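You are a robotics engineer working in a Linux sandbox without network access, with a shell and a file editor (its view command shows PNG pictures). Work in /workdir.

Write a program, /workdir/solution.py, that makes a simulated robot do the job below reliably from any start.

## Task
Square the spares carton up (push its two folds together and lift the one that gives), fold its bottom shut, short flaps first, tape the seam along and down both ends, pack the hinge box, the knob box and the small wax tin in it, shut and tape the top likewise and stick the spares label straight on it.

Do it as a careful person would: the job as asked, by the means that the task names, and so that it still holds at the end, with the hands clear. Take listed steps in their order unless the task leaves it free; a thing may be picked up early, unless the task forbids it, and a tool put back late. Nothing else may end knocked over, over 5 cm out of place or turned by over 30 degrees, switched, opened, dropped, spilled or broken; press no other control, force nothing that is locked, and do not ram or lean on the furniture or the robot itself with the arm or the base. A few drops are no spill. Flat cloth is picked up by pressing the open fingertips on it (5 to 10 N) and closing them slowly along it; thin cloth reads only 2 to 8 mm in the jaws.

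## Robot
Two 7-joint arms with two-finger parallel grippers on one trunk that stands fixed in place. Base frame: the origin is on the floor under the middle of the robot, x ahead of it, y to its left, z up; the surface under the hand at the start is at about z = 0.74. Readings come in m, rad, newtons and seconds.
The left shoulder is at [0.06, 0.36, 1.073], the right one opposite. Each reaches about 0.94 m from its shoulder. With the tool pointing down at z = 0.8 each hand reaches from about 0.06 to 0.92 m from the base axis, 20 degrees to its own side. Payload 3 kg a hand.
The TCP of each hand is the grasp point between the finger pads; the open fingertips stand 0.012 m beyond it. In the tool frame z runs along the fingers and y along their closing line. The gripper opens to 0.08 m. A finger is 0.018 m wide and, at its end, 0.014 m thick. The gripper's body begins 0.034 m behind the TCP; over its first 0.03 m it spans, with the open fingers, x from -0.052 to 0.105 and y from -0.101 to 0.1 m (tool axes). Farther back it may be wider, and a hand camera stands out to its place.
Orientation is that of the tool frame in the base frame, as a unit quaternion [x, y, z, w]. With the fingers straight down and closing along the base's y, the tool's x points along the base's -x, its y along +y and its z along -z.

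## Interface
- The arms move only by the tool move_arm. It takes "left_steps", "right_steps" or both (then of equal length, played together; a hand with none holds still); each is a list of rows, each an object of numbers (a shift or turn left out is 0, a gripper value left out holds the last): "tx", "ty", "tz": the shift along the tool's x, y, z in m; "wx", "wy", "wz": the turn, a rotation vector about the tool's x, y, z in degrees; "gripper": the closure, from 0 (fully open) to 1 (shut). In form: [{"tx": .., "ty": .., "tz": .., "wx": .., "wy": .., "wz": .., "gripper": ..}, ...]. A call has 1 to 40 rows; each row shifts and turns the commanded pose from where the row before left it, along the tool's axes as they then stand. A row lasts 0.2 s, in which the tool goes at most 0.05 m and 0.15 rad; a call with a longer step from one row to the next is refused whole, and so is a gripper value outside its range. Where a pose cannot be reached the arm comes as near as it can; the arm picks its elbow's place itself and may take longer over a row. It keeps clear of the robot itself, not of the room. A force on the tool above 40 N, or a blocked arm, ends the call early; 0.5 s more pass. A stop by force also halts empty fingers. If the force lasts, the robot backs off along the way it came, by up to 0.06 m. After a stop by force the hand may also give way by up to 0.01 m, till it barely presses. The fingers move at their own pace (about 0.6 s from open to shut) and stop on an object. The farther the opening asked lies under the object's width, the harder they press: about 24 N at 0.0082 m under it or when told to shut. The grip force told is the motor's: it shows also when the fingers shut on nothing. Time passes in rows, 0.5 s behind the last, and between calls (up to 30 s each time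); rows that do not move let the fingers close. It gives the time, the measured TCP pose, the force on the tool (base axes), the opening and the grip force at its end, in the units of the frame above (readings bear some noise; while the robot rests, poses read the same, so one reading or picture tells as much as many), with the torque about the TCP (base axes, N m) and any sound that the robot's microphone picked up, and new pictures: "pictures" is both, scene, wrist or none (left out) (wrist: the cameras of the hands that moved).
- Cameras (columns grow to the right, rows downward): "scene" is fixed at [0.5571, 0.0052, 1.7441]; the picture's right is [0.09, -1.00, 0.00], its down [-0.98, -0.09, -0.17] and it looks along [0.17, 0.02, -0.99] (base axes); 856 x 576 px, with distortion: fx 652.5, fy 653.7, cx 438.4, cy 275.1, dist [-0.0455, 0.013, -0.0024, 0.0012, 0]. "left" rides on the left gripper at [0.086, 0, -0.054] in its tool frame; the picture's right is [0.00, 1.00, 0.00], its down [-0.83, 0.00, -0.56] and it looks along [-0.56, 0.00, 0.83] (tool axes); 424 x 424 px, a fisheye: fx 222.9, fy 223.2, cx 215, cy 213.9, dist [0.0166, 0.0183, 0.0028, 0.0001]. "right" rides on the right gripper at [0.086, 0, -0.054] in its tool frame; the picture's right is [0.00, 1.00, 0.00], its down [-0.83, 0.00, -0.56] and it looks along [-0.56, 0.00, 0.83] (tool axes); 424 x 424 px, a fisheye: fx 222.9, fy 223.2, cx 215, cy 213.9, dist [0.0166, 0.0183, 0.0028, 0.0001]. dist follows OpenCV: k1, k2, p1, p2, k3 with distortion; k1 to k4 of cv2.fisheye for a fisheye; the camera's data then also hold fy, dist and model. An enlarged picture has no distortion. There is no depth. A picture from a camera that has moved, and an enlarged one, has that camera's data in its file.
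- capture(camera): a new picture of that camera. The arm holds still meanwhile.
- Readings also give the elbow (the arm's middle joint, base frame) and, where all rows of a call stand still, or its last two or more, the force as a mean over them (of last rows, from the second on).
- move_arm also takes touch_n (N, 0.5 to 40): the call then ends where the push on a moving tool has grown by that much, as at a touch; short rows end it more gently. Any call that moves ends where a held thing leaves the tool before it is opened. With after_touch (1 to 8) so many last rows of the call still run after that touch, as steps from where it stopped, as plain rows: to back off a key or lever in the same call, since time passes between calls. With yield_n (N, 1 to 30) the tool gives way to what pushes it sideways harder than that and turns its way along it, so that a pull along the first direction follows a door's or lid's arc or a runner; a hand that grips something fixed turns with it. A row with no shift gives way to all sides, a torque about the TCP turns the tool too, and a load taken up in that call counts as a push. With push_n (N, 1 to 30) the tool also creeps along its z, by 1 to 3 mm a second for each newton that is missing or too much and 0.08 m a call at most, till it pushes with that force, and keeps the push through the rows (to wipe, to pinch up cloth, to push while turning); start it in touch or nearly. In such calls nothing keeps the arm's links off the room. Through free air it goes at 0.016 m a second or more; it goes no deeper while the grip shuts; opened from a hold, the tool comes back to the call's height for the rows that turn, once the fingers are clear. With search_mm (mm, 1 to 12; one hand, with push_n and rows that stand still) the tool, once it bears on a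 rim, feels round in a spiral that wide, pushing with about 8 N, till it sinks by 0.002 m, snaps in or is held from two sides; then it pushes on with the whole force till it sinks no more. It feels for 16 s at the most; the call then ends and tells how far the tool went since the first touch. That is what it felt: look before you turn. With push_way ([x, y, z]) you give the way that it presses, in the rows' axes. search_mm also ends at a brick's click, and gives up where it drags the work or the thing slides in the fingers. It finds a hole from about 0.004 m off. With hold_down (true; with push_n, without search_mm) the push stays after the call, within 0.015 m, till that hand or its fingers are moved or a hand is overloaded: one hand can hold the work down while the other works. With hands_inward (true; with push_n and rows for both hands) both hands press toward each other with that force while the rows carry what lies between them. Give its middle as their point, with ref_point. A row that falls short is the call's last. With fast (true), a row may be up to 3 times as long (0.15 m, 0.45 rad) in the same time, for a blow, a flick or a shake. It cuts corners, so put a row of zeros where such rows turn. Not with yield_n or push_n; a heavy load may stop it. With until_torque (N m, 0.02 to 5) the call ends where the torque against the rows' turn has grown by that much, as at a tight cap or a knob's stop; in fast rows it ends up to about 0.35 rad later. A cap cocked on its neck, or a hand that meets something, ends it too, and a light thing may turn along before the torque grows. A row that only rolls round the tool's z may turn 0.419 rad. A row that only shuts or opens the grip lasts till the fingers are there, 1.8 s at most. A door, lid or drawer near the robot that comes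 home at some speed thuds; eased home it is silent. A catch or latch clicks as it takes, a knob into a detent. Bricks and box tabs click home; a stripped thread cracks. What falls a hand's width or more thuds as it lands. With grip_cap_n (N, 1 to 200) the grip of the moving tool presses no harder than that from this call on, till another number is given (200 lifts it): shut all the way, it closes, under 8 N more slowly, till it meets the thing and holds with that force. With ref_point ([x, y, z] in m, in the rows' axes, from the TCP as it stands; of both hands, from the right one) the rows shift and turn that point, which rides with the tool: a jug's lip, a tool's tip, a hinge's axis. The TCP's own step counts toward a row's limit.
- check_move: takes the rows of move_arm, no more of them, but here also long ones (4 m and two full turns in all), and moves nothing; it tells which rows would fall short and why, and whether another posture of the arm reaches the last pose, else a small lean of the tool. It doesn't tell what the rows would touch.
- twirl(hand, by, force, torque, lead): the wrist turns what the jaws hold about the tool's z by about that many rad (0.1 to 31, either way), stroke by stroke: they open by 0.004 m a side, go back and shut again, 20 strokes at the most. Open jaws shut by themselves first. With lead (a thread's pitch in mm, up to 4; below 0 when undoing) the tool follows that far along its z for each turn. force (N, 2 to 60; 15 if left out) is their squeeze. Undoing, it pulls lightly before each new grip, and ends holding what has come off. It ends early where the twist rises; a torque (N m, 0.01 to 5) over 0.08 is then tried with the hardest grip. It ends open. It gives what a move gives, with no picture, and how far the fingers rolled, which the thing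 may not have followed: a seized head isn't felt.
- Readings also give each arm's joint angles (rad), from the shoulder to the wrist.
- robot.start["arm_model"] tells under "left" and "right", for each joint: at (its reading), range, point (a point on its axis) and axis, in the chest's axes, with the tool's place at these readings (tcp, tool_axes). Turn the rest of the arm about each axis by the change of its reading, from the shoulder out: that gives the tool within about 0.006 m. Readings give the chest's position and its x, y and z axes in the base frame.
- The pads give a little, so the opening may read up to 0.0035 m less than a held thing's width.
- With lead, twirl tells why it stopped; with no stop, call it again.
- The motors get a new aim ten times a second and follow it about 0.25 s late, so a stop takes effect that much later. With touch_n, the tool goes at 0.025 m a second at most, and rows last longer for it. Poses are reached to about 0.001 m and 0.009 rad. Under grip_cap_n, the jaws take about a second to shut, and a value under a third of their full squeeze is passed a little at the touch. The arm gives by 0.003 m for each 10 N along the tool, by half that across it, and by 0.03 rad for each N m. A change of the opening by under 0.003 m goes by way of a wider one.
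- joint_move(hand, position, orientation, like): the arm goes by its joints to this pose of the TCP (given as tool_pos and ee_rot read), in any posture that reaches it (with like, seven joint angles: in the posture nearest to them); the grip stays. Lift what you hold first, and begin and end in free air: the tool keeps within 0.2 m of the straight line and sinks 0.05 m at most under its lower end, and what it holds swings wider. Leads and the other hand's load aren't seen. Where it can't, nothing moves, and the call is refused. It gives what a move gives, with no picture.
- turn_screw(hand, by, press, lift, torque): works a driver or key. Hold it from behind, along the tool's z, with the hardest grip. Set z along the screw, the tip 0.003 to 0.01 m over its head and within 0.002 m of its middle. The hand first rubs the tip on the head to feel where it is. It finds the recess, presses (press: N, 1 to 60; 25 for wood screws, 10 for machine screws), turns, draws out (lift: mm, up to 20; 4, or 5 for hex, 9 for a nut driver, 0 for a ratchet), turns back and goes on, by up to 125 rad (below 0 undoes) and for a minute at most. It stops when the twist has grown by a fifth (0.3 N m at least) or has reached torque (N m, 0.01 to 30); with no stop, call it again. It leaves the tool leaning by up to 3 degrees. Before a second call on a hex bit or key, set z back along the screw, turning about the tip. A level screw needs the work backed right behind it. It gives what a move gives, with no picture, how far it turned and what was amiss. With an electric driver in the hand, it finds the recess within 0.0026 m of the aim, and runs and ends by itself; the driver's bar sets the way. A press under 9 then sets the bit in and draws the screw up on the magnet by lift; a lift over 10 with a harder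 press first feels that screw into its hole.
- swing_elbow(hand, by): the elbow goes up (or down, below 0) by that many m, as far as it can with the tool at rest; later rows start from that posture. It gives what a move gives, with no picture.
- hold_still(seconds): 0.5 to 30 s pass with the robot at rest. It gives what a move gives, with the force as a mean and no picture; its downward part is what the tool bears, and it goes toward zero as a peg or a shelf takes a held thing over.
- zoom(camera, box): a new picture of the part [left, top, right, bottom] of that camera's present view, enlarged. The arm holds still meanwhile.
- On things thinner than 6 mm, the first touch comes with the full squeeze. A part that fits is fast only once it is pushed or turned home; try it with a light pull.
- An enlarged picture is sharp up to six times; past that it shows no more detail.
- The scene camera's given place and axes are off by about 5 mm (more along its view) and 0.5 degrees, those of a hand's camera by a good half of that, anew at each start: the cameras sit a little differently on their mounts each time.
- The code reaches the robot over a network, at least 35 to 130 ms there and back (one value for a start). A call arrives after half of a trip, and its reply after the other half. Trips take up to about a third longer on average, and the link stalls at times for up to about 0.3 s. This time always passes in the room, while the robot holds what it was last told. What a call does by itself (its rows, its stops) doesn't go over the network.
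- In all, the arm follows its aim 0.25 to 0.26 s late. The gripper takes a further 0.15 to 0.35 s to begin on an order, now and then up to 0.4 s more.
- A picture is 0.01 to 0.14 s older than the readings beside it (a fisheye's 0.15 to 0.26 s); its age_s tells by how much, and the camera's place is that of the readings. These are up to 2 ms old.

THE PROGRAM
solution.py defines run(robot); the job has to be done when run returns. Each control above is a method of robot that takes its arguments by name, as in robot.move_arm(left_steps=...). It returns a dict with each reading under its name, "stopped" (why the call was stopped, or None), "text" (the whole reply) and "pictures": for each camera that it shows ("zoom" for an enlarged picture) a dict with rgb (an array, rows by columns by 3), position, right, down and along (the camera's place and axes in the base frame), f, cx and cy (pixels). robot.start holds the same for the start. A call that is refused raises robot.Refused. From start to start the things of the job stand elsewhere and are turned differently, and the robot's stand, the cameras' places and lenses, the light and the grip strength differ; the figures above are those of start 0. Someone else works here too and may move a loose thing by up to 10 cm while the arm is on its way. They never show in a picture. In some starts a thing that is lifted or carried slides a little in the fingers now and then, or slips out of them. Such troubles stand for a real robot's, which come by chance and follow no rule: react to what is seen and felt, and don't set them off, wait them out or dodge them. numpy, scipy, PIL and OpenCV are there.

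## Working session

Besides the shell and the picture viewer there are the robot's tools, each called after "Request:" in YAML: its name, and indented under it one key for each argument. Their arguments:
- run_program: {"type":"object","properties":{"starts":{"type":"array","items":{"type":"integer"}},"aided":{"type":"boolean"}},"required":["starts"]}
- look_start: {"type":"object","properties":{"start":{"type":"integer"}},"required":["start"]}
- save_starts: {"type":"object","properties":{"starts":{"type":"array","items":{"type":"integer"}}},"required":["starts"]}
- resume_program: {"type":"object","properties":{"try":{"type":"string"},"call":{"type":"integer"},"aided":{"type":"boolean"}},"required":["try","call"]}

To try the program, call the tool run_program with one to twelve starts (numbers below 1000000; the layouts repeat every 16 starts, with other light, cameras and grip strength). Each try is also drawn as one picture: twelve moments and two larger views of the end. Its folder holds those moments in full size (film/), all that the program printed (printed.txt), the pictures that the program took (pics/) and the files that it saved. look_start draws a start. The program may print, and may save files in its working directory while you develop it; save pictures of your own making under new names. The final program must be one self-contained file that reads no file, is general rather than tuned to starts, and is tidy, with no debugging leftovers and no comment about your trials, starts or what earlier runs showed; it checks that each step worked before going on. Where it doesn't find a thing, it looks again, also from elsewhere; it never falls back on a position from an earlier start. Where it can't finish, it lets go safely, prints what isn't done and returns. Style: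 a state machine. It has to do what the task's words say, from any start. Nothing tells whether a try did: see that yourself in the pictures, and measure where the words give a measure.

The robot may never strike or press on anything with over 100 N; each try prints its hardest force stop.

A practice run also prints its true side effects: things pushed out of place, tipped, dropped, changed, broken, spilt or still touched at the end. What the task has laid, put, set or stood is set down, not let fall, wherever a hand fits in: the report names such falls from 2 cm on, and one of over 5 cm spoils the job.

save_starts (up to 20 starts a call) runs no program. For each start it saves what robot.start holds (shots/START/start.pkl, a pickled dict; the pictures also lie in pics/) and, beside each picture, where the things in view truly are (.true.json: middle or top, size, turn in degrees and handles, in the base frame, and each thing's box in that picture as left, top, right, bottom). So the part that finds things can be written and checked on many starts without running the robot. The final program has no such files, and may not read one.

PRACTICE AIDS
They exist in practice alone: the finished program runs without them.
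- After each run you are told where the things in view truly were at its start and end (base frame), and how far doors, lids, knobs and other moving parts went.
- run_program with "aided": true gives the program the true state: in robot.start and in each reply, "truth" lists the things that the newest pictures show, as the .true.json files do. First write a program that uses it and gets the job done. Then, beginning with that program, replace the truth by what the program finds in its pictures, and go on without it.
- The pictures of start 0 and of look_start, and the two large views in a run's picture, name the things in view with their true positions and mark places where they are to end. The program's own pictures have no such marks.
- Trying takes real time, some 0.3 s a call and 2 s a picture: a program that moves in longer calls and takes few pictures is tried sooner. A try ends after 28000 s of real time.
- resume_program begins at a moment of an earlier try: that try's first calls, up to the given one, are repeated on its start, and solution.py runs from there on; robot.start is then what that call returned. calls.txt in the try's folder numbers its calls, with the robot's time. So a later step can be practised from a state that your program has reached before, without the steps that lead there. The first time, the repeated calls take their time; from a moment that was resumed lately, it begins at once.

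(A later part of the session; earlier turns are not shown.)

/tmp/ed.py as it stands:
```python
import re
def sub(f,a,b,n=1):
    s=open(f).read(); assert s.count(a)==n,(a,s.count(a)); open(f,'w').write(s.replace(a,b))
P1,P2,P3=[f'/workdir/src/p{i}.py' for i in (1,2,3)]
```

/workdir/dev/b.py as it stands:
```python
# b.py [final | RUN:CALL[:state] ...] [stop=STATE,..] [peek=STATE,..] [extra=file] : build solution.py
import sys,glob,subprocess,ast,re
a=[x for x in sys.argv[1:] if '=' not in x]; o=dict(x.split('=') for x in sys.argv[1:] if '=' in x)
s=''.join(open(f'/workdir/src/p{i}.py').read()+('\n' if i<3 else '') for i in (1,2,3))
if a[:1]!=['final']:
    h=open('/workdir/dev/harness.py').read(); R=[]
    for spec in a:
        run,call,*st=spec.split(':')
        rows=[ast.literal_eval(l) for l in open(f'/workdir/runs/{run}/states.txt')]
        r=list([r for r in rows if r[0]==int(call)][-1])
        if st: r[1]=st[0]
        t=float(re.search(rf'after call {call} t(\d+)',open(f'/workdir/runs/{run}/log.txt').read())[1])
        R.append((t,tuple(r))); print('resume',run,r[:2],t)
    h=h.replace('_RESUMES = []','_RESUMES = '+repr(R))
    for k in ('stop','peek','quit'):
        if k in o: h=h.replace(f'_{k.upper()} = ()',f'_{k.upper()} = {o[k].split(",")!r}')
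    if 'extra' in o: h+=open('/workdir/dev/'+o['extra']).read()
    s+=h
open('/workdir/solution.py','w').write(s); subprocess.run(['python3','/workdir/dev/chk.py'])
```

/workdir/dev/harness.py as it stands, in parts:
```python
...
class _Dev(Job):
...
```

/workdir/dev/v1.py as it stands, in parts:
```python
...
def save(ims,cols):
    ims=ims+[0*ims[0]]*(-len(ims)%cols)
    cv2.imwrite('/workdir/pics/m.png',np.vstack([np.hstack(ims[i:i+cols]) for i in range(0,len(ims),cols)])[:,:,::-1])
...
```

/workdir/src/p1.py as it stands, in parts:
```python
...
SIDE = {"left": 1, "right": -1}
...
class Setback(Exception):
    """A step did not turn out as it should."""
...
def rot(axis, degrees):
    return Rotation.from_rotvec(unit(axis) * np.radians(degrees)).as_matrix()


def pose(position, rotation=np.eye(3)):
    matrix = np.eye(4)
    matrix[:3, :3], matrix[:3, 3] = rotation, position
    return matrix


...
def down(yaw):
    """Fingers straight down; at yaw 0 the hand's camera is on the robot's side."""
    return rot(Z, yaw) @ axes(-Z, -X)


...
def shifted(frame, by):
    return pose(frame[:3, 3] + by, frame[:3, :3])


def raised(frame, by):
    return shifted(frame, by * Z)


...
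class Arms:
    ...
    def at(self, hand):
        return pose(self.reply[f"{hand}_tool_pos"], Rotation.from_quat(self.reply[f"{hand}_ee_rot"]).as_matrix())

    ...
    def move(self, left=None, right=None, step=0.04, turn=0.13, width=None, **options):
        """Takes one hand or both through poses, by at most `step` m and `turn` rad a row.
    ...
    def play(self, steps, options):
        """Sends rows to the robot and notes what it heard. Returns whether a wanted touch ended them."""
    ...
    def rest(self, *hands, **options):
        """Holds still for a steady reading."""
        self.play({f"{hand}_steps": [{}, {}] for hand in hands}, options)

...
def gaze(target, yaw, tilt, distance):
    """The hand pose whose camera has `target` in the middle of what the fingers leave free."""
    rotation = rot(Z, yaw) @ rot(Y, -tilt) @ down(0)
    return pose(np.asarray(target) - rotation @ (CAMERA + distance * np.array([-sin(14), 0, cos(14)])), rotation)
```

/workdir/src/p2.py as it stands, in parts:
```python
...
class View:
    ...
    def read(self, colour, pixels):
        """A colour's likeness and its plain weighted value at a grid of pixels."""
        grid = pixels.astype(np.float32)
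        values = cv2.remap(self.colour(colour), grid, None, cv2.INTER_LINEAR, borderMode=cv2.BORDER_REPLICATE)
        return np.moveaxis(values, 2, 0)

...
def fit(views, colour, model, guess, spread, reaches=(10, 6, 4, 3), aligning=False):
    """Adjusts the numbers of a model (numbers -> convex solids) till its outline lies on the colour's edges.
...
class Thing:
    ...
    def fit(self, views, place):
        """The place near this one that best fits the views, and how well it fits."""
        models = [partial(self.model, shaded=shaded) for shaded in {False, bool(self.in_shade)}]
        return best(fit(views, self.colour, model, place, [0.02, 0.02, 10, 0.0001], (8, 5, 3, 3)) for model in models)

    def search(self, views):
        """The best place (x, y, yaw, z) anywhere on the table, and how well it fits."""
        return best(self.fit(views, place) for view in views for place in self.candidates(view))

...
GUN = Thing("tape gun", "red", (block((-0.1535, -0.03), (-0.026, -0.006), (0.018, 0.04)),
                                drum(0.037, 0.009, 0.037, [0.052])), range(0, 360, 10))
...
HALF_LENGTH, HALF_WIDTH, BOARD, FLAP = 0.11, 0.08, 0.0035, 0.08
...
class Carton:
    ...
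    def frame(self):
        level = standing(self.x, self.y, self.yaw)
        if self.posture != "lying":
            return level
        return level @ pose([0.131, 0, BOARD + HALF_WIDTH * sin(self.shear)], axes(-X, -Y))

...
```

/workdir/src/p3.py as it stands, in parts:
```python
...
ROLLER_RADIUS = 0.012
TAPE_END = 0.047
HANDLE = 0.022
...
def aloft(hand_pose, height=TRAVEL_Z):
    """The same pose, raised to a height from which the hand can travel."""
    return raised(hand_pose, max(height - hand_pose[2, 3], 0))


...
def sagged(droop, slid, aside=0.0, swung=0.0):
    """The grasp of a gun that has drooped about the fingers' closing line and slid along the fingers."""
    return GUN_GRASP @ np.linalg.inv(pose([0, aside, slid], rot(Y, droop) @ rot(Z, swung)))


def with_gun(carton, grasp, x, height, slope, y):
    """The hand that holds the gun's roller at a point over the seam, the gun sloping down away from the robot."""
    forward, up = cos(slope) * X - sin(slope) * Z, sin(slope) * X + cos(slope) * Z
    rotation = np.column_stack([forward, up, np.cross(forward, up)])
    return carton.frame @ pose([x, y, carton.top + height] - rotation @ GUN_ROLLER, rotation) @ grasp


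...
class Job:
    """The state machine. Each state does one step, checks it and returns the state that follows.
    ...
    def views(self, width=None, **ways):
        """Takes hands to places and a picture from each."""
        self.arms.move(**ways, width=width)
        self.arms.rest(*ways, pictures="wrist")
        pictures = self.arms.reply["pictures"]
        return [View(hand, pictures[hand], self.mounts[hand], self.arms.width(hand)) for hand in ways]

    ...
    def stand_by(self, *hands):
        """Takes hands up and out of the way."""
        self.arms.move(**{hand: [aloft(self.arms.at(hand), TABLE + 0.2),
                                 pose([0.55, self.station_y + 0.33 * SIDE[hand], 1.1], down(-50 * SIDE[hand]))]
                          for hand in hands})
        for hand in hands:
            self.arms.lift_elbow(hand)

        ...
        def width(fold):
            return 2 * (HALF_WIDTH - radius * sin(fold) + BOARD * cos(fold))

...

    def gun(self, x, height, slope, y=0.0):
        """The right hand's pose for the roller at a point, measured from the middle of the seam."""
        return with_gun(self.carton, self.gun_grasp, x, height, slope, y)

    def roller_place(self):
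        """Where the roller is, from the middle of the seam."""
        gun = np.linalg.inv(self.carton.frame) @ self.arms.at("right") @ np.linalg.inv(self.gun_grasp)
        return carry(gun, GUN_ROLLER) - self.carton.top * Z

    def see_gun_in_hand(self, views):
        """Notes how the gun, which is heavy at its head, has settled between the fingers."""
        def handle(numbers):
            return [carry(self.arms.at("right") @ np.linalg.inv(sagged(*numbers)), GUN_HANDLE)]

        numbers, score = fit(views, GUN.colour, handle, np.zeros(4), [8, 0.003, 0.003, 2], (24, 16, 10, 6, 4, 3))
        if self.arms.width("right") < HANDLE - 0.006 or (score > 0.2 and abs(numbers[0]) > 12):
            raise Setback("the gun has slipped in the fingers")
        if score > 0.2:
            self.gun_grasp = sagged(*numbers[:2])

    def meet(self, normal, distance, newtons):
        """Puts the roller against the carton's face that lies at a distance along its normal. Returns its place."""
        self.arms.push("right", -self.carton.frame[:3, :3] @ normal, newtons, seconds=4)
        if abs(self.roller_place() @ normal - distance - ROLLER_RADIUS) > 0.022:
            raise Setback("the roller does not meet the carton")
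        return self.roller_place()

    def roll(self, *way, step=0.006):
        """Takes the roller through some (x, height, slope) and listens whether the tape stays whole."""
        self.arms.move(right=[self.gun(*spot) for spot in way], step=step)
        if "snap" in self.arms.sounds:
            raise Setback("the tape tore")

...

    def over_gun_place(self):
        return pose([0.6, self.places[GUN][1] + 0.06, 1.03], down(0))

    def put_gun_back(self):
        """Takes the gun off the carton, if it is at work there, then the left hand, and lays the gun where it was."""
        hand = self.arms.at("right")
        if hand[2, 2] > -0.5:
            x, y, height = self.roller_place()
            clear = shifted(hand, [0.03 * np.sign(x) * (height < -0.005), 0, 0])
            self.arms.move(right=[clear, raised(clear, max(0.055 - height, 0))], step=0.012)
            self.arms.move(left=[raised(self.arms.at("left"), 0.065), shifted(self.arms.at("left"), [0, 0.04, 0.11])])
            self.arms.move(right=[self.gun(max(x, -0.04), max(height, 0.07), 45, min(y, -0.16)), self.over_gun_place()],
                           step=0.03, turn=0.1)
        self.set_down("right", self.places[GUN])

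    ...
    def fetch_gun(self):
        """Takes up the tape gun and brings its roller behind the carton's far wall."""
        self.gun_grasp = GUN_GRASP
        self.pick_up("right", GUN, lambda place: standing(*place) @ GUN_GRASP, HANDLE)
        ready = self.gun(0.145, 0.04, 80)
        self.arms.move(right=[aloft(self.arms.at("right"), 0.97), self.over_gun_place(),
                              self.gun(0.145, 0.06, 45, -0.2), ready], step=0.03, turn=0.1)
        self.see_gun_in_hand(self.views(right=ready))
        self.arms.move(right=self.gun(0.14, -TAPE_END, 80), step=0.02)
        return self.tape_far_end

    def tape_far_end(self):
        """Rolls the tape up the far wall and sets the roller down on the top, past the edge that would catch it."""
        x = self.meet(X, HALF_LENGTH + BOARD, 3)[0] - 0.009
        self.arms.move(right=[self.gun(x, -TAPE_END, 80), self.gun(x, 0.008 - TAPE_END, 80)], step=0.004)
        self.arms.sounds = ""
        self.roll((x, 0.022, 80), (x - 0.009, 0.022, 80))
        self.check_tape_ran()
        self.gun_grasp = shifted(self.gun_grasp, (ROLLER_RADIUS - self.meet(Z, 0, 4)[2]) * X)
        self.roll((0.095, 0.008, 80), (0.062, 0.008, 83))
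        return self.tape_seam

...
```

```bash
cd /workdir; python3 - <<'EOF'
exec(open('/tmp/ed.py').read())
sub(P3,'''        """Notes how the gun, which is heavy at its head, has settled between the fingers."""''','''        """Notes how the head-heavy gun has settled between the fingers. Returns whether it is fit for work so."""''')
sub(P3,'''        numbers, score = fit(views, GUN.colour, handle, np.zeros(4), [8, 0.003, 0.003, 2], (24, 16, 10, 6, 4, 3))
        if self.arms.width("right") < HANDLE - 0.006 or (score > 0.2 and abs(numbers[0]) > 12):
            raise Setback("the gun has slipped in the fingers")
        if score > 0.2:
            self.gun_grasp = sagged(*numbers[:2])
''','''        if self.arms.width("right") < HANDLE - 0.006:
            raise Setback("the gun has slipped out")
        numbers, score = fit(views, GUN.colour, handle, np.zeros(4), [8, 0.003, 0.003, 2], (24, 16, 10, 6, 4, 3))
        if score < 0.28 or abs(numbers[0]) > 7:
            return False
        self.gun_grasp = sagged(*numbers[:2])
        return True
''')
sub(P3,'''    def over_gun_place(self):
        return pose([0.6, self.places[GUN][1] + 0.06, 1.03], down(0))

''','''    def gun_way(self):
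        """The way from over the gun's place to beside the carton's far end."""
        return [pose([0.6, self.places[GUN][1] + 0.06, 1.03], down(0)), self.gun(0.145, 0.06, 45, -0.2)]

''')
sub(P3,'''        """Takes the gun off the carton, if it is at work there, then the left hand, and lays the gun where it was."""
        hand = self.arms.at("right")
        if hand[2, 2] > -0.5:
            x, y, height = self.roller_place()
            clear = shifted(hand, [0.03 * np.sign(x) * (height < -0.005), 0, 0])
            self.arms.move(right=[clear, raised(clear, max(0.055 - height, 0))], step=0.012)
            self.arms.move(left=[raised(self.arms.at("left"), 0.065), shifted(self.arms.at("left"), [0, 0.04, 0.11])])
            self.arms.move(right=[self.gun(max(x, -0.04), max(height, 0.07), 45, min(y, -0.16)), self.over_gun_place()],
                           step=0.03, turn=0.1)
        self.set_down''','''        """Takes the gun off the carton and lays it where it was; at the near end, the left hand has to make way."""
        arms = self.arms
        if arms.at("right")[2, 2] > -0.5:
            x, y, height = self.roller_place()
            over_place, aside = self.gun_way()
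            clear = shifted(arms.at("right"), [0.03 * np.sign(x) * (height < -0.005), 0, 0])
            arms.move(right=[clear, raised(clear, max((0.08 if x < 0.05 else 0.045) - height, 0))], step=0.012)
            if x < 0.05:
                arms.move(left=[raised(arms.at("left"), 0.065), shifted(arms.at("left"), [0, 0.04, 0.11])])
                aside = self.gun(max(x, -0.04), 0.08, 45, min(y, -0.16))
            arms.move(right=[aside, over_place], step=0.03, turn=0.1)
        self.set_down''')
sub(P3,'''        """Takes up the tape gun and brings its roller behind the carton's far wall."""''','''        """Takes up the tape gun and brings its roller behind the carton's far wall; one that sags is taken anew."""''')
sub(P3,'''        self.arms.move(right=[aloft(self.arms.at("right"), 0.97), self.over_gun_place(),
                              self.gun(0.145, 0.06, 45, -0.2), ready], step=0.03, turn=0.1)
        self.see_gun_in_hand(self.views(right=ready))
''','''        self.arms.move(right=[aloft(self.arms.at("right"), 0.97), *self.gun_way(), ready], step=0.03, turn=0.1)
        if not self.see_gun_in_hand(self.views(right=ready)):
            self.put_gun_back()
            return self.fetch_gun
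''')
EOF
grep -n "over_gun_place" src/p3.py
cat > dev/x7.py <<'EOF'


def _note(s, what):
    a = s.arms; a.play({"right_steps": [{}] * 4}, {})
    m = [v for k, v in a.reply.items() if "mean" in k and "right" in k]
    print(f"  P {what} roller{s.roller_place()*1000} mean{m} M{a.reply['right_moment']} w{a.width('right')*1000:.1f} sounds[{a.sounds}]", file=_log)
    a.sounds = ""

def _try(s):
    a = s.arms
    def tw(x, h, phi): return s.gun(x, h, 80) @ pose([0, 0, 0], rot(Z, phi))
    x = s.meet(X, HALF_LENGTH + BOARD, 3)[0] - 0.009
    for phi in (0, 2, 4, 6):
        a.move(right=tw(x, -TAPE_END, phi), step=0.004, turn=0.02); _note(s, f"start {phi}")
    for h, phi in ((-0.037, 7), (-0.027, 8), (-0.015, 9), (-0.003, 10)):
        a.move(right=tw(x, h, phi), step=0.004); _note(s, f"{h} {phi}")
    a.move(right=[tw(x, 0.012, 0), tw(x, 0.022, 0), tw(x - 0.009, 0.022, 0)], step=0.006, turn=0.04); _note(s, "over")
    a.rest("right", pictures="wrist")
    p = s.meet(Z, 0, 4); _note(s, "top")
    s.gun_grasp = shifted(s.gun_grasp, (ROLLER_RADIUS - p[2]) * X)
    s.roll((0.095, 0.008, 80), (0.062, 0.008, 83)); _note(s, "rolled")
    return s.tape_seam
_try.__name__ = "tape_far_end"
_Dev.tape_far_end = _try
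EOF
python3 dev/b.py 051_start273:135:take_stock 051_start287:107:take_stock extra=x7.py stop=turn_over quit=tape,check; python3 dev/lg.py 051_start285 167 185; python3 dev/mt.py 2 640 runs/051_start285/film/09* runs/051_start285/film/10*
```

```text
resume 051_start273 [135, 'take_stock'] 322.0
resume 051_start287 [107, 'take_stock'] 260.0
167 t418 lift_elbow:243<inspect:836<spread_back_flap:1198 JM [.4 -.2 0. 2.2 .5 .7 -.9] -> [.4 -.2 0. 2.3 .4 .7 -.9]
fit shaded card [.643 -.05 -.801 92.709 -2.569 -29.815 1.434 -1.101] score .89 from [.644 -.054 -.75]
fit shaded card [.643 -.05 -.773 92.694 -2.568 -29.714 1.441 -1.12] score .88 from [.644 -.054 -.75]
fit shaded card [.643 -.05 -.799 92.707 -2.569 -29.815 1.436 -1.105] score .89 from [.643 -.05 -.801]
fit shaded card [.643 -.05 -.769 92.689 -2.568 -29.715 1.444 -1.121] score .88 from [.643 -.05 -.801]
STATE pack after call 167 t418 upright
168 t421 stand_by<logged:1696 R[.552 -.38 1.098] f[0. -.7 .1] w39.9
169 t424 views<close_in:822<pick_up:891 L[.821 .305 .886] f[.4 .5 .4] w79.3
fit green [.821 .306 90.626 .74] score 1.00 from [.82 .305 90.467]
171 t427 pick_up<logged:1696 L[.819 .306 .8] f[.3 .1 .1] w69.3
172 t429 pick_up<logged:1696 L[.822 .306 .767] f[.1 .2 -.3] w69.3
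173 t431 grip<pick_up L[.822 .306 .767] f[0. -.1 .4] w48.0 g39
174 t433 pick_up<logged:1696 L[.821 .306 .827] f[-1.3 .1 -2.] w48.0
175 t439 pack:1438<logged:1696 L[.613 -.074 .94] f[-.4 -.5 -.4] w48.0
176 t446 feel<logged:1696 L[.612 -.074 .787] f[.1 .5 -.7] w48.0 TOUCH 6 (
177 t447 feel<logged:1696 L[.613 -.075 .785] f[1.2 .7 1.2] w48.0 g39
178 t448 grip<release L[.612 -.076 .784] f[1. -1.8 1.8] w64.0
179 t450 leave_carton<logged:1696 L[.642 -.076 .949] f[-.6 .2 -2.6] w64.0
STATE make_room after call 179 t450 upright
180 t451 views<look_inside:854<look_inside:1705 L[.642 -.076 .949] f[.6 -.6 -2.9] w64.0
INSIDE {} truth {'hinge box': ([-25, -24, 159], 33)}
182 t456 shove:1473<make_room:1456<logged:1696 L[.656 -.078 .818] f[2.8 .1 10.3] w.1
183 t457 feel:251<shove:1474<make_room:1456 L[.656 -.078 .814] f[.5 .2 -3.] w.1 TOUCH 1 (
184 t458 feel:251<shove:1474<make_room:1456 L[.656 -.078 .813] f[1. -.4 -.6] w.1 TOUCH 1 (
185 t460 push:261<shove:1475<make_room:1456 L[.657 -.078 .813] f[1.3 -.3 4.6] w.1

2 (1280, 400)
```

View /workdir/pics/m.png

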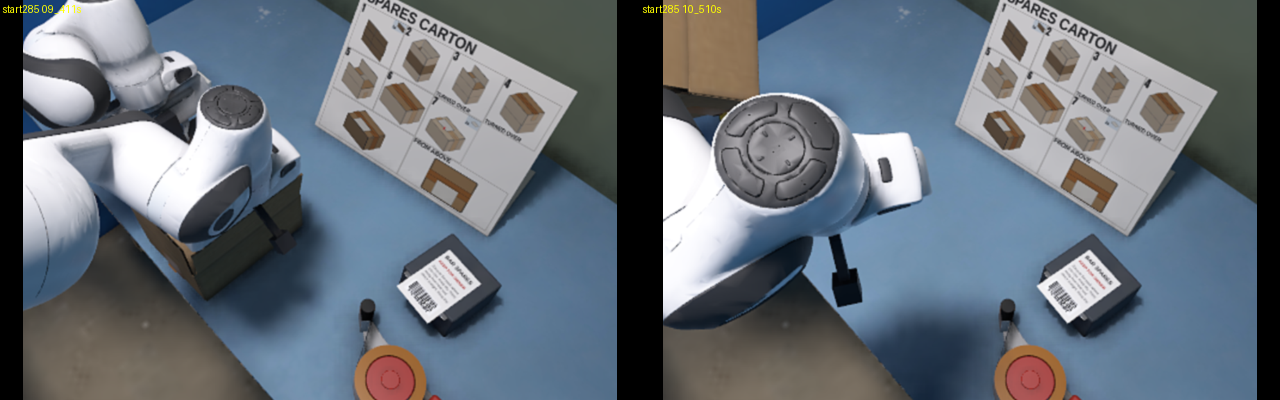

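Request:
resume_program:
  try: "051_start273"
  call: 135
  aided: true

```text
start 273: the program ran to its end; ended at 475 s after 69 calls; force stops 0; side effects: none; picture: runs/054_start273/film.png
truly, at the start (base frame, m): spares carton middle [0.695, -0.113, 0.742], turned -73.0 degrees; hinge box middle [0.743, 0.159, 0.755], turned 119.0 degrees; spares carton inside top [0.653, -0.126, 0.823], turned -73.0 degrees; knob box middle [0.575, 0.068, 0.758], turned 6.0 degrees; small wax tin middle [0.898, 0.132, 0.757], turned -172.0 degrees; spares label middle [0.885, -0.467, 0.815], turned -94.0 degrees; spares carton front bottom flap middle [0.608, -0.14, 0.742], turned to 0.0 degrees (shut 90.0, open 0.0); spares carton back bottom flap middle [0.656, -0.293, 0.751], turned to 0.0 degrees (shut 90.0, open 0.0); spares carton left bottom flap middle [0.603, -0.11, 0.748], turned to 0.0 degrees (shut 90.0, open 0.0); spares carton back wall middle [0.743, -0.265, 0.751], turned to 178.0 degrees (shut 90.0, open 0.0); spares carton left wall middle [0.686, -0.084, 0.748], turned to 2.0 degrees (shut 90.0, open 0.0); red tape gun middle [0.666, -0.535, 0.769], turned 65.0 degrees; spares carton left top flap middle [0.77, -0.058, 0.748], turned to 0.0 degrees (shut 90.0, open 0.0); spares carton front top flap middle [0.783, -0.085, 0.742], turned to 0.0 degrees (shut 90.0, open 0.0); spares carton back top flap middle [0.831, -0.238, 0.751], turned to 0.0 degrees (shut 90.0, open 0.0)
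truly, at the end (base frame, m): spares carton middle [0.639, -0.134, 0.871], turned -1.0 degrees; hinge box middle [0.744, 0.257, 0.755], turned 123.0 degrees; spares carton inside top [0.64, -0.053, 0.916], turned -1.0 degrees; knob box middle [0.597, 0.256, 0.758], turned 25.0 degrees; small wax tin middle [0.817, 0.358, 0.757], turned -157.0 degrees; spares label middle [0.885, -0.467, 0.815], turned -94.0 degrees; spares carton front bottom flap middle [0.639, -0.094, 0.922], turned to 90.2 degrees (shut 90.0, open 0.0); spares carton back bottom flap middle [0.646, -0.012, 0.922], turned to 90.3 degrees (shut 90.0, open 0.0); spares carton left bottom flap middle [0.572, -0.053, 0.918], turned to 90.0 degrees (shut 90.0, open 0.0); spares carton back wall middle [0.647, 0.029, 0.871], turned to 92.1 degrees (shut 90.0, open 0.0); spares carton right bottom flap middle [0.714, -0.053, 0.918], turned to 90.0 degrees (shut 90.0, open 0.0); spares carton left wall middle [0.531, -0.05, 0.871], turned to 87.9 degrees (shut 90.0, open 0.0); spares carton right wall middle [0.755, -0.055, 0.871], turned to 87.9 degrees (shut 90.0, open 0.0); spares carton front top flap middle [0.639, -0.134, 0.78], turned to 1.2 degrees (shut 90.0, open 0.0); spares carton back top flap middle [0.647, 0.029, 0.78], turned to 0.8 degrees (shut 90.0, open 0.0); spares carton left top flap middle [0.53, -0.05, 0.784], turned to -1.2 degrees (shut 90.0, open 0.0)
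truly, parts that move: spares carton front bottom flap turns from 90 (shut) to 0 (open) degrees: 0 at the start, 0 to 90.3 on the way, 90.2 at the end; spares carton back bottom flap turns from 90 (shut) to 0 (open) degrees: 0 at the start, 0 to 90.3 on the way, 90.3 at the end; spares carton left bottom flap turns from 90 (shut) to 0 (open) degrees: 0 at the start, 0 to 90 on the way, 90 at the end; spares carton back wall turns from 90 (shut) to 0 (open) degrees: 178 at the start, 91.9 to 178 on the way, 92.1 at the end; spares carton left wall turns from 90 (shut) to 0 (open) degrees: 2 at the start, 2 to 88.1 on the way, 87.9 at the end; spares carton left top flap turns from 90 (shut) to 0 (open) degrees: 0 at the start, -1.3 to 0 on the way, -1.2 at the end; spares carton front top flap turns from 90 (shut) to 0 (open) degrees: 0 at the start, 0 to 1.6 on the way, 1.2 at the end; spares carton back top flap turns from 90 (shut) to 0 (open) degrees: 0 at the start, 0 to 2 on the way, 0.8 at the end
Not done: pack the carton, fold the top shut, tape the top, stick the label on.
```

```bash
cd /workdir; grep -A70 "STATE fetch_gun" runs/054_start273/log.txt | grep -v "_note\|fit shaded\|views\|pick_up\|set_down" | sed 's/<logged:[0-9]*//; s/\[left_still.*//' | cut -c1-170; python3 - <<'EOF'
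import glob,re
for d in sorted(glob.glob('/workdir/runs/05[01]*')):
    L=open(d+'/log.txt').read().split('\n')
    i=[k for k,l in enumerate(L) if l.startswith('STATE pack ')]
    if not i: continue
    for k in range(i[0],i[0]+25):
        if 'leave_carton' in L[k]:
            print(d[-12:], *[re.search(r'L\[.*?\] f\[.*?\] w\S+',L[j])[0].replace('0.','.').replace('  ',' ')+(' T' if 'TOUCH' in L[j] else '') for j in (k-2,k-1,k)],sep=' | '); break
EOF
```

```text
STATE fetch_gun after call 146 t340 inverted
    fit red [ 0.668 -0.534 65.13   0.74 ] score 0.77 from [ 0.667 -0.535 65.098]
  153 t362 fetch_gun:1356 R[ 0.765 -0.1    1.14 ] f[ 0.2  0.3 -3.7] w22.2 
  154 t363 fetch_gun:1356 R[ 0.79  -0.055  1.144] f[ 0.  -0.2 -4.1] w22.2 
    fit red [ 2.049  0.001 -0.001  0.329] score 0.47 from [0. 0. 0.]
  157 t367 fetch_gun:1360 R[ 0.786 -0.056  1.057] f[ 0.5 -0.4 -3.9] w22.2 
STATE tape_far_end after call 157 t367 inverted
  158 t371 push:261<meet:1308<_try:1744 R[ 0.77  -0.057  1.058] f[ 1.7 -0.3 -4.2] w22.2 
  159 t373 _try:1746 R[ 0.765 -0.054  1.058] f[ 4.  -0.6 -3.6] w22.0 
  P start 0 roller[122.426   0.41  -46.212] mean[[3.37, -0.35, -4.25]] M[-0.11, -0.49, -0.02] w22.0 sounds[]
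  161 t376 _try:1746 R[ 0.764 -0.055  1.058] f[ 3.9 -0.4 -4.6] w23.0 
  P start 2 roller[115.171  -0.2   -46.211] mean[[3.52, -0.07, -4.11]] M[0.01, -0.5, -0.05] w23.0 sounds[]
  163 t379 _try:1746 R[ 0.765 -0.055  1.058] f[ 4.1 -0.1 -4.2] w23.2 HEARD rip 
  P start 4 roller[110.463  -0.353 -45.948] mean[[3.81, -0.41, -4.03]] M[-0.01, -0.59, -0.01] w23.2 sounds[rip]
  165 t382 _try:1746 R[ 0.765 -0.055  1.058] f[ 4.4 -0.4 -4. ] w24.3 
  P start 6 roller[104.009  -0.698 -45.419] mean[[4.43, -0.11, -3.94]] M[-0.06, -0.63, -0.08] w24.3 sounds[]
  167 t385 _try:1748 R[ 0.765 -0.055  1.067] f[ 2.9 -0.8 -4.5] w24.4 HEARD rip 
  P -0.037 7 roller[ 99.42   -0.46  -35.739] mean[[3.73, -0.56, -3.92]] M[-0.09, -0.51, -0.06] w24.4 sounds[rip]
  169 t388 _try:1748 R[ 0.765 -0.056  1.077] f[ 4.1  0.7 -4.3] w24.6 
  P -0.027 8 roller[ 98.511  -1.013 -25.729] mean[[4.06, -0.16, -4.81]] M[-0.01, -0.62, -0.04] w24.6 sounds[]
  171 t391 _try:1748 R[ 0.765 -0.056  1.088] f[ 4.  -0.5 -4. ] w25.0 HEARD rip 
  P -0.015 9 roller[ 95.044  -0.932 -13.545] mean[[3.69, -0.46, -3.97]] M[-0.08, -0.53, -0.02] w25.0 sounds[rip]
  173 t394 _try:1748 R[ 0.765 -0.056  1.101] f[ 3.3  0.  -3.3] w25.5 
  P -0.003 10 roller[91.429 -1.824 -0.058] mean[[3.75, 0.0, -3.33]] M[0.0, -0.49, -0.04] w25.5 sounds[]
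  175 t398 _try:1749 R[ 0.755 -0.053  1.126] f[-0.8 -0.4 -4.4] w22.0 
  P over roller[107.49    0.609  21.432] mean[[-0.13, -0.07, -4.08]] M[0.0, 0.16, -0.02] w22.0 sounds[]
  177 t400 rest:236<_try:1750 R[ 0.755 -0.053  1.125] f[ 0.1  0.4 -4. ] w22.0 
  178 t405 push:261<meet:1308<_try:1751 R[ 0.755 -0.053  1.117] f[-0.3  0.6 -0.5] w22.0 HEARD rip 
  P top roller[108.3     0.679  12.914] mean[[0.31, -0.56, -0.95]] M[0.04, 0.09, 0.0] w22.0 sounds[rip]
  180 t409 roll:1315<_try:1753 R[ 0.719 -0.053  1.116] f[ 1.4 -0.7  5.4] w22.0 HEARD rip 
  P rolled roller[63.779  0.82  11.849] mean[[1.0, 0.03, 4.56]] M[-0.02, 0.05, 0.01] w22.0 sounds[rip]
STATE tape_seam after call 181 t410 inverted
  182 t415 tape_seam:1383 L[0.647 0.014 0.957] f[ 1.1  0.1 -0.3] w31.0
  183 t416 hold_down:1279<tape_seam:1385 L[0.645 0.012 0.939] f[-0.4  0.7  9.1] w31.0
  184 t419 push:261<hold_down:1280<tape_seam:1385 L[0.645 0.012 0.938] f[-1.7  1.3 17.2] w31.0 
  185 t424 roll:1315<tape_seam:1386 R[ 0.44  -0.041  1.072] f[ 0.9 -0.1 -0.3] w23.1 HEARD rip, rip, rip, rip, rip 
STATE tape_near_end after call 185 t424 inverted
  186 t430 roll:1315<tape_near_end:1392 R[ 0.353 -0.036  1.014] f[ 1.1  0.6 -4. ] w22.2 HEARD rip 
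  187 t435 push:261<meet:1308<tape_near_end:1393 R[ 0.369 -0.037  1.013] f[-3.2 -0.2 -3.3] w22.3 
  188 t437 roll:1315<tape_near_end:1394 R[ 0.37  -0.037  0.975] f[-3.1  0.7 -3.5] w22.7 HEARD rip 
  189 t440 tape_near_end:1397 R[ 0.409 -0.039  1.018] f[ 0.2  0.4 -4.6] w23.0 
  190 t442 tape_near_end:1397 R[ 0.435 -0.041  1.035] f[-0.3  0.1 -4.3] w23.0 
  191 t443 tape_near_end:1397 R[ 0.448 -0.04   1.043] f[ 0.3 -0.2 -4.3] w22.9 
  192 t444 tape_near_end:1397 R[ 0.465 -0.042  1.05 ] f[-3.2  0.6 -2.6] w22.9 HEARD snap 
STATE check_tape after call 192 t444 inverted
  193 t448 put_gun_back:1336<check_tape:1404 R[ 0.435 -0.042  1.177] f[ 0.   0.5 -4. ] w21.8 
  194 t450 put_gun_back:1338<check_tape:1404 L[0.643 0.051 1.049] f[ 0.3 -0.4  0.4] w31.0
  195 t456 put_gun_back:1340<check_tape:1404 R[ 0.601 -0.474  1.03 ] f[ 0.5 -0.1 -4.7] w22.3
050_start256 | L[.61 .019 .786] f[-.4 .8 -1. ] w48.2 T | L[.611 .019 .786] f[-.4 -1.2 1.2] w64.2 | L[.639 .018 .949] f[-.6 .5 -.1] w64.2
050_start258 | L[.613 .044 .786] f[ .1 .6 -.2] w47.7 T | L[.613 .044 .786] f[-.6 -1.6 1. ] w63.9 | L[.644 .046 .95 ] f[-.9 -.4 .2] w63.9
050_start261 | L[ .614 -.017 .786] f[ .5 -.2 -.6] w47.7 T | L[ .614 -.018 .786] f[ .3 -1.2 .6] w63.9 | L[ .644 -.017 .95 ] f[-.3 -.6 .1] w63.9
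050_start263 | L[ .617 -.007 .786] f[-1. -.7 .3] w47.6 T | L[ .618 -.007 .786] f[.3 1.1 1.9] w63.7 | L[ .647 -.008 .948] f[ . -.6 -.5] w63.7
050_start264 | L[ .616 -.073 .786] f[-.2 -.4 . ] w47.6 | L[ .616 -.073 .786] f[-.2 -1.  2.4] w63.7 | L[ .646 -.074 .952] f[-1.1 .5 -.1] w63.7
050_start270 | L[.614 .02 .787] f[ .5 .4 -.2] w47.8 T | L[.614 .02 .787] f[ . -1.5 1.7] w63.6 | L[.644 .02 .949] f[-.3 -.4 -.3] w63.6
051_start275 | L[ .611 -.065 .785] f[-.8 -1.2 -1.3] w47.7 | L[ .611 -.064 .785] f[ .5 .1 -1.1] w63.8 | L[ .642 -.065 .95 ] f[-.1 -.1 . ] w63.8
051_start276 | L[ .615 -.018 .785] f[ 1. -1.1 .8] w47.6 | L[ .614 -.018 .785] f[ . -1.4 3.1] w64.0 | L[ .644 -.019 .951] f[-.2 -.7 -.3] w64.0
051_start278 | L[ .61 -.019 .785] f[-1.  . -.7] w47.9 T | L[ .61 -.019 .786] f[-.9 .5 1.7] w63.8 | L[ .64 -.019 .95 ] f[-.3 -.4 -.1] w63.8
051_start281 | L[ .617 -.008 .788] f[-.6 .5 -1.9] w47.6 T | L[ .616 -.008 .788] f[ .1 -.8 -.1] w63.6 | L[ .646 -.009 .949] f[ .  1. -.6] w63.6
051_start282 | L[ .606 -.065 .786] f[.6 .1 .3] w47.6 | L[ .606 -.065 .786] f[-.6 -1.4 1.6] w63.9 | L[ .635 -.065 .951] f[-.1 -.6 .6] w63.9
051_start285 | L[ .613 -.075 .785] f[1.2 .7 1.2] w48.0 | L[ .612 -.076 .784] f[ 1. -1.8 1.8] w64.0 | L[ .642 -.076 .949] f[-.6 .2 -2.6] w64.0
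051_start288 | L[.616 .021 .787] f[-.5 -.2 -.1] w47.7 T | L[.616 .021 .787] f[ .2 .3 -.9] w63.9 | L[.65 .022 .948] f[-.7 .5 .1] w63.9
051_start290 | L[.612 .048 .786] f[-.3 .6 -1.1] w47.6 T | L[.613 .048 .786] f[-.5 -1.8 .6] w63.7 | L[.642 .049 .95 ] f[-.4 .  .4] w63.7
051_start293 | L[ .613 -.035 .786] f[.9 .2 1.4] w47.7 | L[ .613 -.035 .786] f[-1.6 .  2.8] w63.8 | L[ .642 -.034 .95 ] f[ .3 . -1.1] w63.8
```

```bash
cd /workdir; ls runs/054_start273/pics/*.png | tail -4; python3 dev/mt.py 2 600 $(ls runs/054_start273/pics/*.png | tail -2); python3 dev/tp.py 054_start273; python3 dev/tp.py 050_start256; cat dev/tp.py | head -12; grep -n "def taped" -A22 src/p2.py
```

```text
runs/054_start273/pics/194_right.png
runs/054_start273/pics/217_right.png
runs/054_start273/pics/245_left.png
runs/054_start273/pics/245_right.png
2 (1200, 600)
#1 @157 inv x0.643 droop2.0 dz0.7: (140,-47)F0,-4w2.2 (125,-46)F2,-4w2.2 (123,-46)F4,-4w2.0 (122,-46)F3,-4w2.0 (115,-46)F4,-5w3.0 (115,-46)F3,-4w3.0 (110,-46)F4,-4w3.2r (110,-46)F4,-4w3.2 (104,-45)F4,-4w4.3 (104,-45)F4,-3w4.3 (100,-36)F3,-4w4.4r (99,-36)F4,-4w4.4 (99,-26)F4,-4w4.6 (99,-26)F4,-4w4.6 (95,-14)F4,-4w5.0r (95,-14)F4,-4w5.0 (91,-0)F3,-3w5.5 (91,-0)F4,-3w5.5 (108,22)F-1,-4w2.0 (107,21)F-0,-4w2.0 (107,21)F0,-4w2.0 (108,13)F-0,-0w2.0r (108,13)F2,-2w2.0 (65,13)F1,5w2.0r (64,13)F1,4w2.0 L17.2 (-94,5)F1,-0w3.1rrrrr (-140,-9)F1,-4w2.2r
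#1 @140 inv x0.641 droop0.3 dz0.8: (139,-47)F1,-4w2.0 (126,-46)F2,-3w2.0 (123,-39)F4,-4w2.6r (109,23)F-0,-4w1.9r (110,11)F-0,-2w1.9r (62,12)F1,4w1.9r L18.6 (-94,6)F1,1w2.6rrrr (-139,-6)F1,-4w1.9r (-124,-8)F-4,-4w1.9 (-121,-46)F-4,-4w2.3r (-120,-47)F1,-4w2.4 (-122,-47)F0,-4w2.4 (-124,-47)F-3,-3w2.4S (-153,54)F0,-4w2.4 (140,104)F0,-4w2.0
#2 @296 upr x0.643 droop0.6 dz-2.2: (141,-48)F0,-4w1.9 (127,-48)F1,-4w1.9 (121,-39)F4,-4w2.3r (108,23)F1,-4w2.3r (108,11)F-0,-2w2.3r (62,11)F1,4w2.3r L16. (-95,6)F0,0w2.8rrrrr (-140,-8)F0,-5w2.1 (-124,-10)F-5,-4w2.1r (-122,-47)F-3,-4w2.6rr (-119,-45)F-0,-4w2.5Sr (-148,56)F-0,-5w2.5S (137,184)F-1,-4w2.1
# tp.py RUN [k..] : compact taping passes (roller position from the right hand's pose)
import sys,re,pickle,ast
exec(open('/workdir/src/p1.py').read()+open('/workdir/src/p2.py').read()+open('/workdir/src/p3.py').read())
run=sys.argv[1]; d=f'/workdir/runs/{run}'; J={n:r for n,t,r in pickle.load(open(d+'/joints.pkl','rb'))}
rows=list(map(ast.literal_eval,open(d+'/states.txt'))); L={int(m[1]):l for l in open(d+'/log.txt') if (m:=re.match(r'  (\d+) t',l))}; k=0
for i,r in enumerate(rows):
    if r[1]!='tape_far_end': continue
    k+=1
    if sys.argv[2:] and str(k) not in sys.argv[2:]: continue
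    D=dict((a[1],b) for a,b in r[2][1]); c=D['carton']; c=Carton(c[1],0,0,0).adjusted(c[2]); G=np.array(D['gun_grasp'][1]); ro=GUN_ROLLER
    o=f'#{k} @{r[0]} {c.posture[:3]} x{c.x:.3f} droop{np.degrees(between(G,GUN_GRASP)[1][1]):.1f} dz{between(G,GUN_GRASP)[0][2]*1000:.1f}:'
    for n in range(r[0],min(r[0]+30,max(L)+1)):
315:    def taped(self, views):
316-        """The share of the seam that has tape across it, which is of a warmer colour than the board beside it."""
317-        spots = carry(self.frame, block(np.linspace(-0.1, 0.1, 41), (-0.055, -0.008, 0.008, 0.055), [self.top]))
318-        warmth = np.mean([view.warmth(spots.reshape(-1, 4, 3)) for view in views], 0)
319-        return np.mean(warmth[:, 1:3].min(1) > np.median(warmth[:, ::3]) + 0.25)
```

View /workdir/pics/m.png

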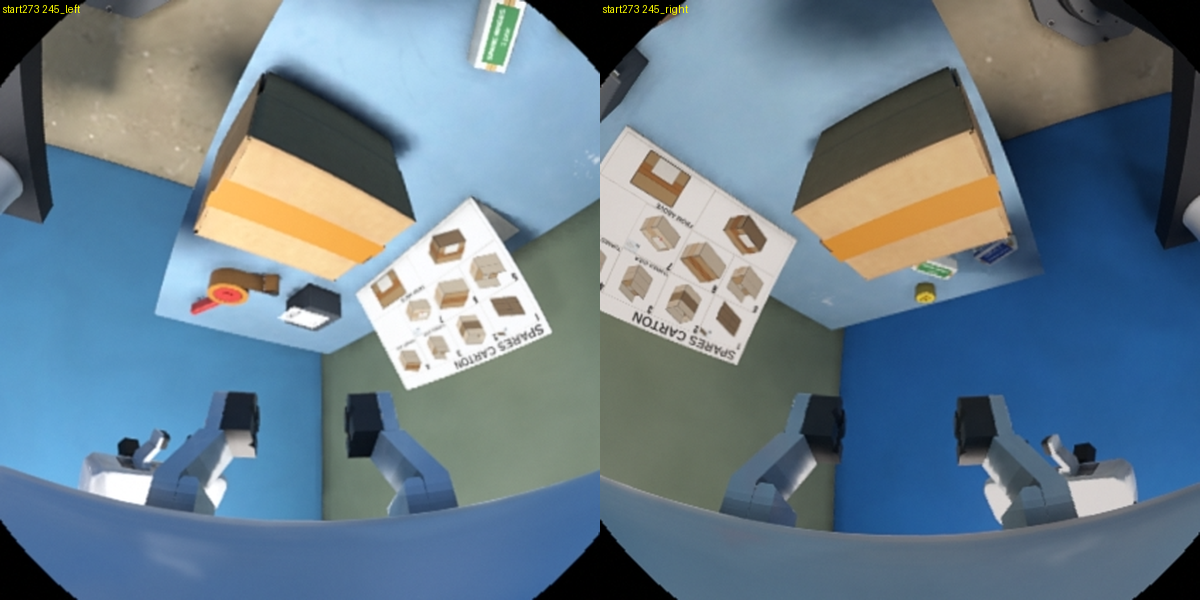

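```bash
cd /workdir; python3 - <<'EOF'
exec(open('/tmp/ed.py').read())
sub(P3,'''    def gun(self, x, height, slope, y=0.0):
        """The right hand's pose for the roller at a point, measured from the middle of the seam."""
        return with_gun(self.carton, self.gun_grasp, x, height, slope, y)
''','''    def gun(self, x, height, slope, twist=0.0, y=0.0):
        """The right hand's pose for the roller at a point from the middle of the seam, then twisted to bear on it."""
        return with_gun(self.carton, self.gun_grasp, x, height, slope, y) @ pose([0, 0, 0], rot(Z, twist))

    def weakness(self):
        """From 0 to 1: how much the right hand has to make up for a grip that the gun levers open."""
        return np.interp(self.arms.reply["right_grip_force"], (24, 30), (1, 0))
''')
sub(P3,'self.gun(0.145, 0.06, 45, -0.2)','self.gun(0.145, 0.06, 45, y=-0.2)')
sub(P3,'self.gun(max(x, -0.04), 0.08, 45, min(y, -0.16))','self.gun(max(x, -0.04), 0.08, 45, y=min(y, -0.16))')
sub(P3,'''    def roll(self, *way, step=0.006):
        """Takes the roller through some (x, height, slope) and listens whether the tape stays whole."""
        self.arms.move(right=[self.gun(*spot) for spot in way], step=step)''','''    def roll(self, *way, step=0.006, turn=0.13):
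        """Takes the roller through some (x, height, slope, twist) and listens whether the tape stays whole."""
        self.arms.move(right=[self.gun(*spot) for spot in way], step=step, turn=turn)''')
sub(P3,'''        self.arms.move(right=[self.gun(x, -TAPE_END, 80), self.gun(x, 0.008 - TAPE_END, 80)], step=0.004)
        self.arms.sounds = ""
        self.roll((x, 0.022, 80), (x - 0.009, 0.022, 80))
''','''        twist = 6 * self.weakness()
        self.arms.move(right=[self.gun(x, -TAPE_END, 80, twist), self.gun(x, 0.008 - TAPE_END, 80, 1.15 * twist)],
                       step=0.004, turn=0.02)
        self.arms.sounds = ""
        self.roll((x, -0.003, 80, 1.8 * twist), (x, 0.012, 80), (x, 0.022, 80), (x - 0.009, 0.022, 80), turn=0.04)
''')
EOF
cat > dev/x8.py <<'EOF'


_ct = Job.check_tape
def _check(s):
    nxt = _ct(s)
    a, c = s.arms, s.carton
    if getattr(s, "_weak", 0) or True:
        a.move(left=[aloft(a.at("left")), gaze([c.x + 0.11, c.y, c.frame[2, 3] + c.top - 0.03], -120, 35, 0.3)],
               right=[aloft(a.at("right")), gaze([c.x - 0.11, c.y, c.frame[2, 3] + c.top - 0.03], 15, 35, 0.25)])
        a.rest("left", "right", pictures="wrist"); print("  ENDS", a.robot.n, file=_log)
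        import PIL.Image
        PIL.Image.fromarray(np.hstack([a.reply["pictures"][h]["rgb"] for h in SIDE])).save(f"ends_{s.face}.png")
        s.stand_by(*SIDE)
    return nxt
_check.__name__ = "check_tape"
_Dev.check_tape = _check
EOF
sed -n '/def stand_by/,/def look_at_flat/p' src/p3.py; python3 dev/b.py 051_start273:135:take_stock 051_start287:107:take_stock extra=x8.py stop=turn_over quit=tape,check
```

```text
    def stand_by(self, *hands):
        """Takes hands up and out of the way."""
        self.arms.move(**{hand: [aloft(self.arms.at(hand), TABLE + 0.2),
                                 pose([0.55, self.station_y + 0.33 * SIDE[hand], 1.1], down(-50 * SIDE[hand]))]
                          for hand in hands})
        for hand in hands:
            self.arms.lift_elbow(hand)

    def look_at_flat(self):
resume 051_start273 [135, 'take_stock'] 322.0
resume 051_start287 [107, 'take_stock'] 260.0
```

Request:
resume_program:
  try: "051_start273"
  call: 135
  aided: true

```text
start 273: the program ran to its end; ended at 532 s after 84 calls; force stops 0; side effects: none; picture: runs/055_start273/film.png
truly, at the start (base frame, m): spares carton middle [0.695, -0.113, 0.742], turned -73.0 degrees; hinge box middle [0.743, 0.159, 0.755], turned 119.0 degrees; spares carton inside top [0.653, -0.126, 0.823], turned -73.0 degrees; knob box middle [0.575, 0.068, 0.758], turned 6.0 degrees; small wax tin middle [0.898, 0.132, 0.757], turned -172.0 degrees; spares label middle [0.885, -0.467, 0.815], turned -94.0 degrees; spares carton front bottom flap middle [0.608, -0.14, 0.742], turned to 0.0 degrees (shut 90.0, open 0.0); spares carton back bottom flap middle [0.656, -0.293, 0.751], turned to 0.0 degrees (shut 90.0, open 0.0); spares carton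 left bottom flap middle [0.603, -0.11, 0.748], turned to 0.0 degrees (shut 90.0, open 0.0); spares carton back wall middle [0.743, -0.265, 0.751], turned to 178.0 degrees (shut 90.0, open 0.0); spares carton left wall middle [0.686, -0.084, 0.748], turned to 2.0 degrees (shut 90.0, open 0.0); red tape gun middle [0.666, -0.535, 0.769], turned 65.0 degrees; spares carton left top flap middle [0.77, -0.058, 0.748], turned to 0.0 degrees (shut 90.0, open 0.0); spares carton front top flap middle [0.783, -0.085, 0.742], turned to 0.0 degrees (shut 90.0, open 0.0); spares carton back top flap middle [0.831, -0.238, 0.751], turned to 0.0 degrees (shut 90.0, open 0.0)
truly, at the end (base frame, m): spares carton middle [0.639, -0.134, 0.871], turned -1.0 degrees; hinge box middle [0.744, 0.257, 0.755], turned 123.0 degrees; spares carton inside top [0.641, -0.052, 0.916], turned -1.0 degrees; knob box middle [0.597, 0.256, 0.758], turned 25.0 degrees; small wax tin middle [0.817, 0.358, 0.757], turned -157.0 degrees; spares label middle [0.885, -0.467, 0.815], turned -94.0 degrees; spares carton left bottom flap middle [0.572, -0.052, 0.918], turned to 90.0 degrees (shut 90.0, open 0.0); spares carton left wall middle [0.532, -0.05, 0.871], turned to 88.0 degrees (shut 90.0, open 0.0); spares carton right bottom flap middle [0.715, -0.052, 0.918], turned to 90.0 degrees (shut 90.0, open 0.0); spares carton front bottom flap middle [0.64, -0.093, 0.922], turned to 90.2 degrees (shut 90.0, open 0.0); spares carton back bottom flap middle [0.647, -0.011, 0.922], turned to 90.3 degrees (shut 90.0, open 0.0); spares carton back wall middle [0.648, 0.03, 0.871], turned to 92.0 degrees (shut 90.0, open 0.0); spares carton left top flap middle [0.531, -0.05, 0.784], turned to -1.1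 degrees (shut 90.0, open 0.0); spares carton front top flap middle [0.639, -0.133, 0.78], turned to 1.2 degrees (shut 90.0, open 0.0); spares carton back top flap middle [0.648, 0.029, 0.78], turned to 0.9 degrees (shut 90.0, open 0.0)
truly, parts that move: spares carton front bottom flap turns from 90 (shut) to 0 (open) degrees: 0 at the start, 0 to 90.3 on the way, 90.2 at the end; spares carton back bottom flap turns from 90 (shut) to 0 (open) degrees: 0 at the start, 0 to 90.3 on the way, 90.3 at the end; spares carton left bottom flap turns from 90 (shut) to 0 (open) degrees: 0 at the start, 0 to 90 on the way, 90 at the end; spares carton back wall turns from 90 (shut) to 0 (open) degrees: 178 at the start, 91.9 to 178 on the way, 92 at the end; spares carton left wall turns from 90 (shut) to 0 (open) degrees: 2 at the start, 2 to 88.1 on the way, 88 at the end; spares carton left top flap turns from 90 (shut) to 0 (open) degrees: 0 at the start, -1.3 to 0 on the way, -1.1 at the end; spares carton front top flap turns from 90 (shut) to 0 (open) degrees: 0 at the start, 0 to 2 on the way, 1.2 at the end; spares carton back top flap turns from 90 (shut) to 0 (open) degrees: 0 at the start, 0 to 2 on the way, 0.9 at the end
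check_tape: the left hand fell short of its aim
Not done: pack the carton, fold the top shut, tape the top, stick the label on.
```

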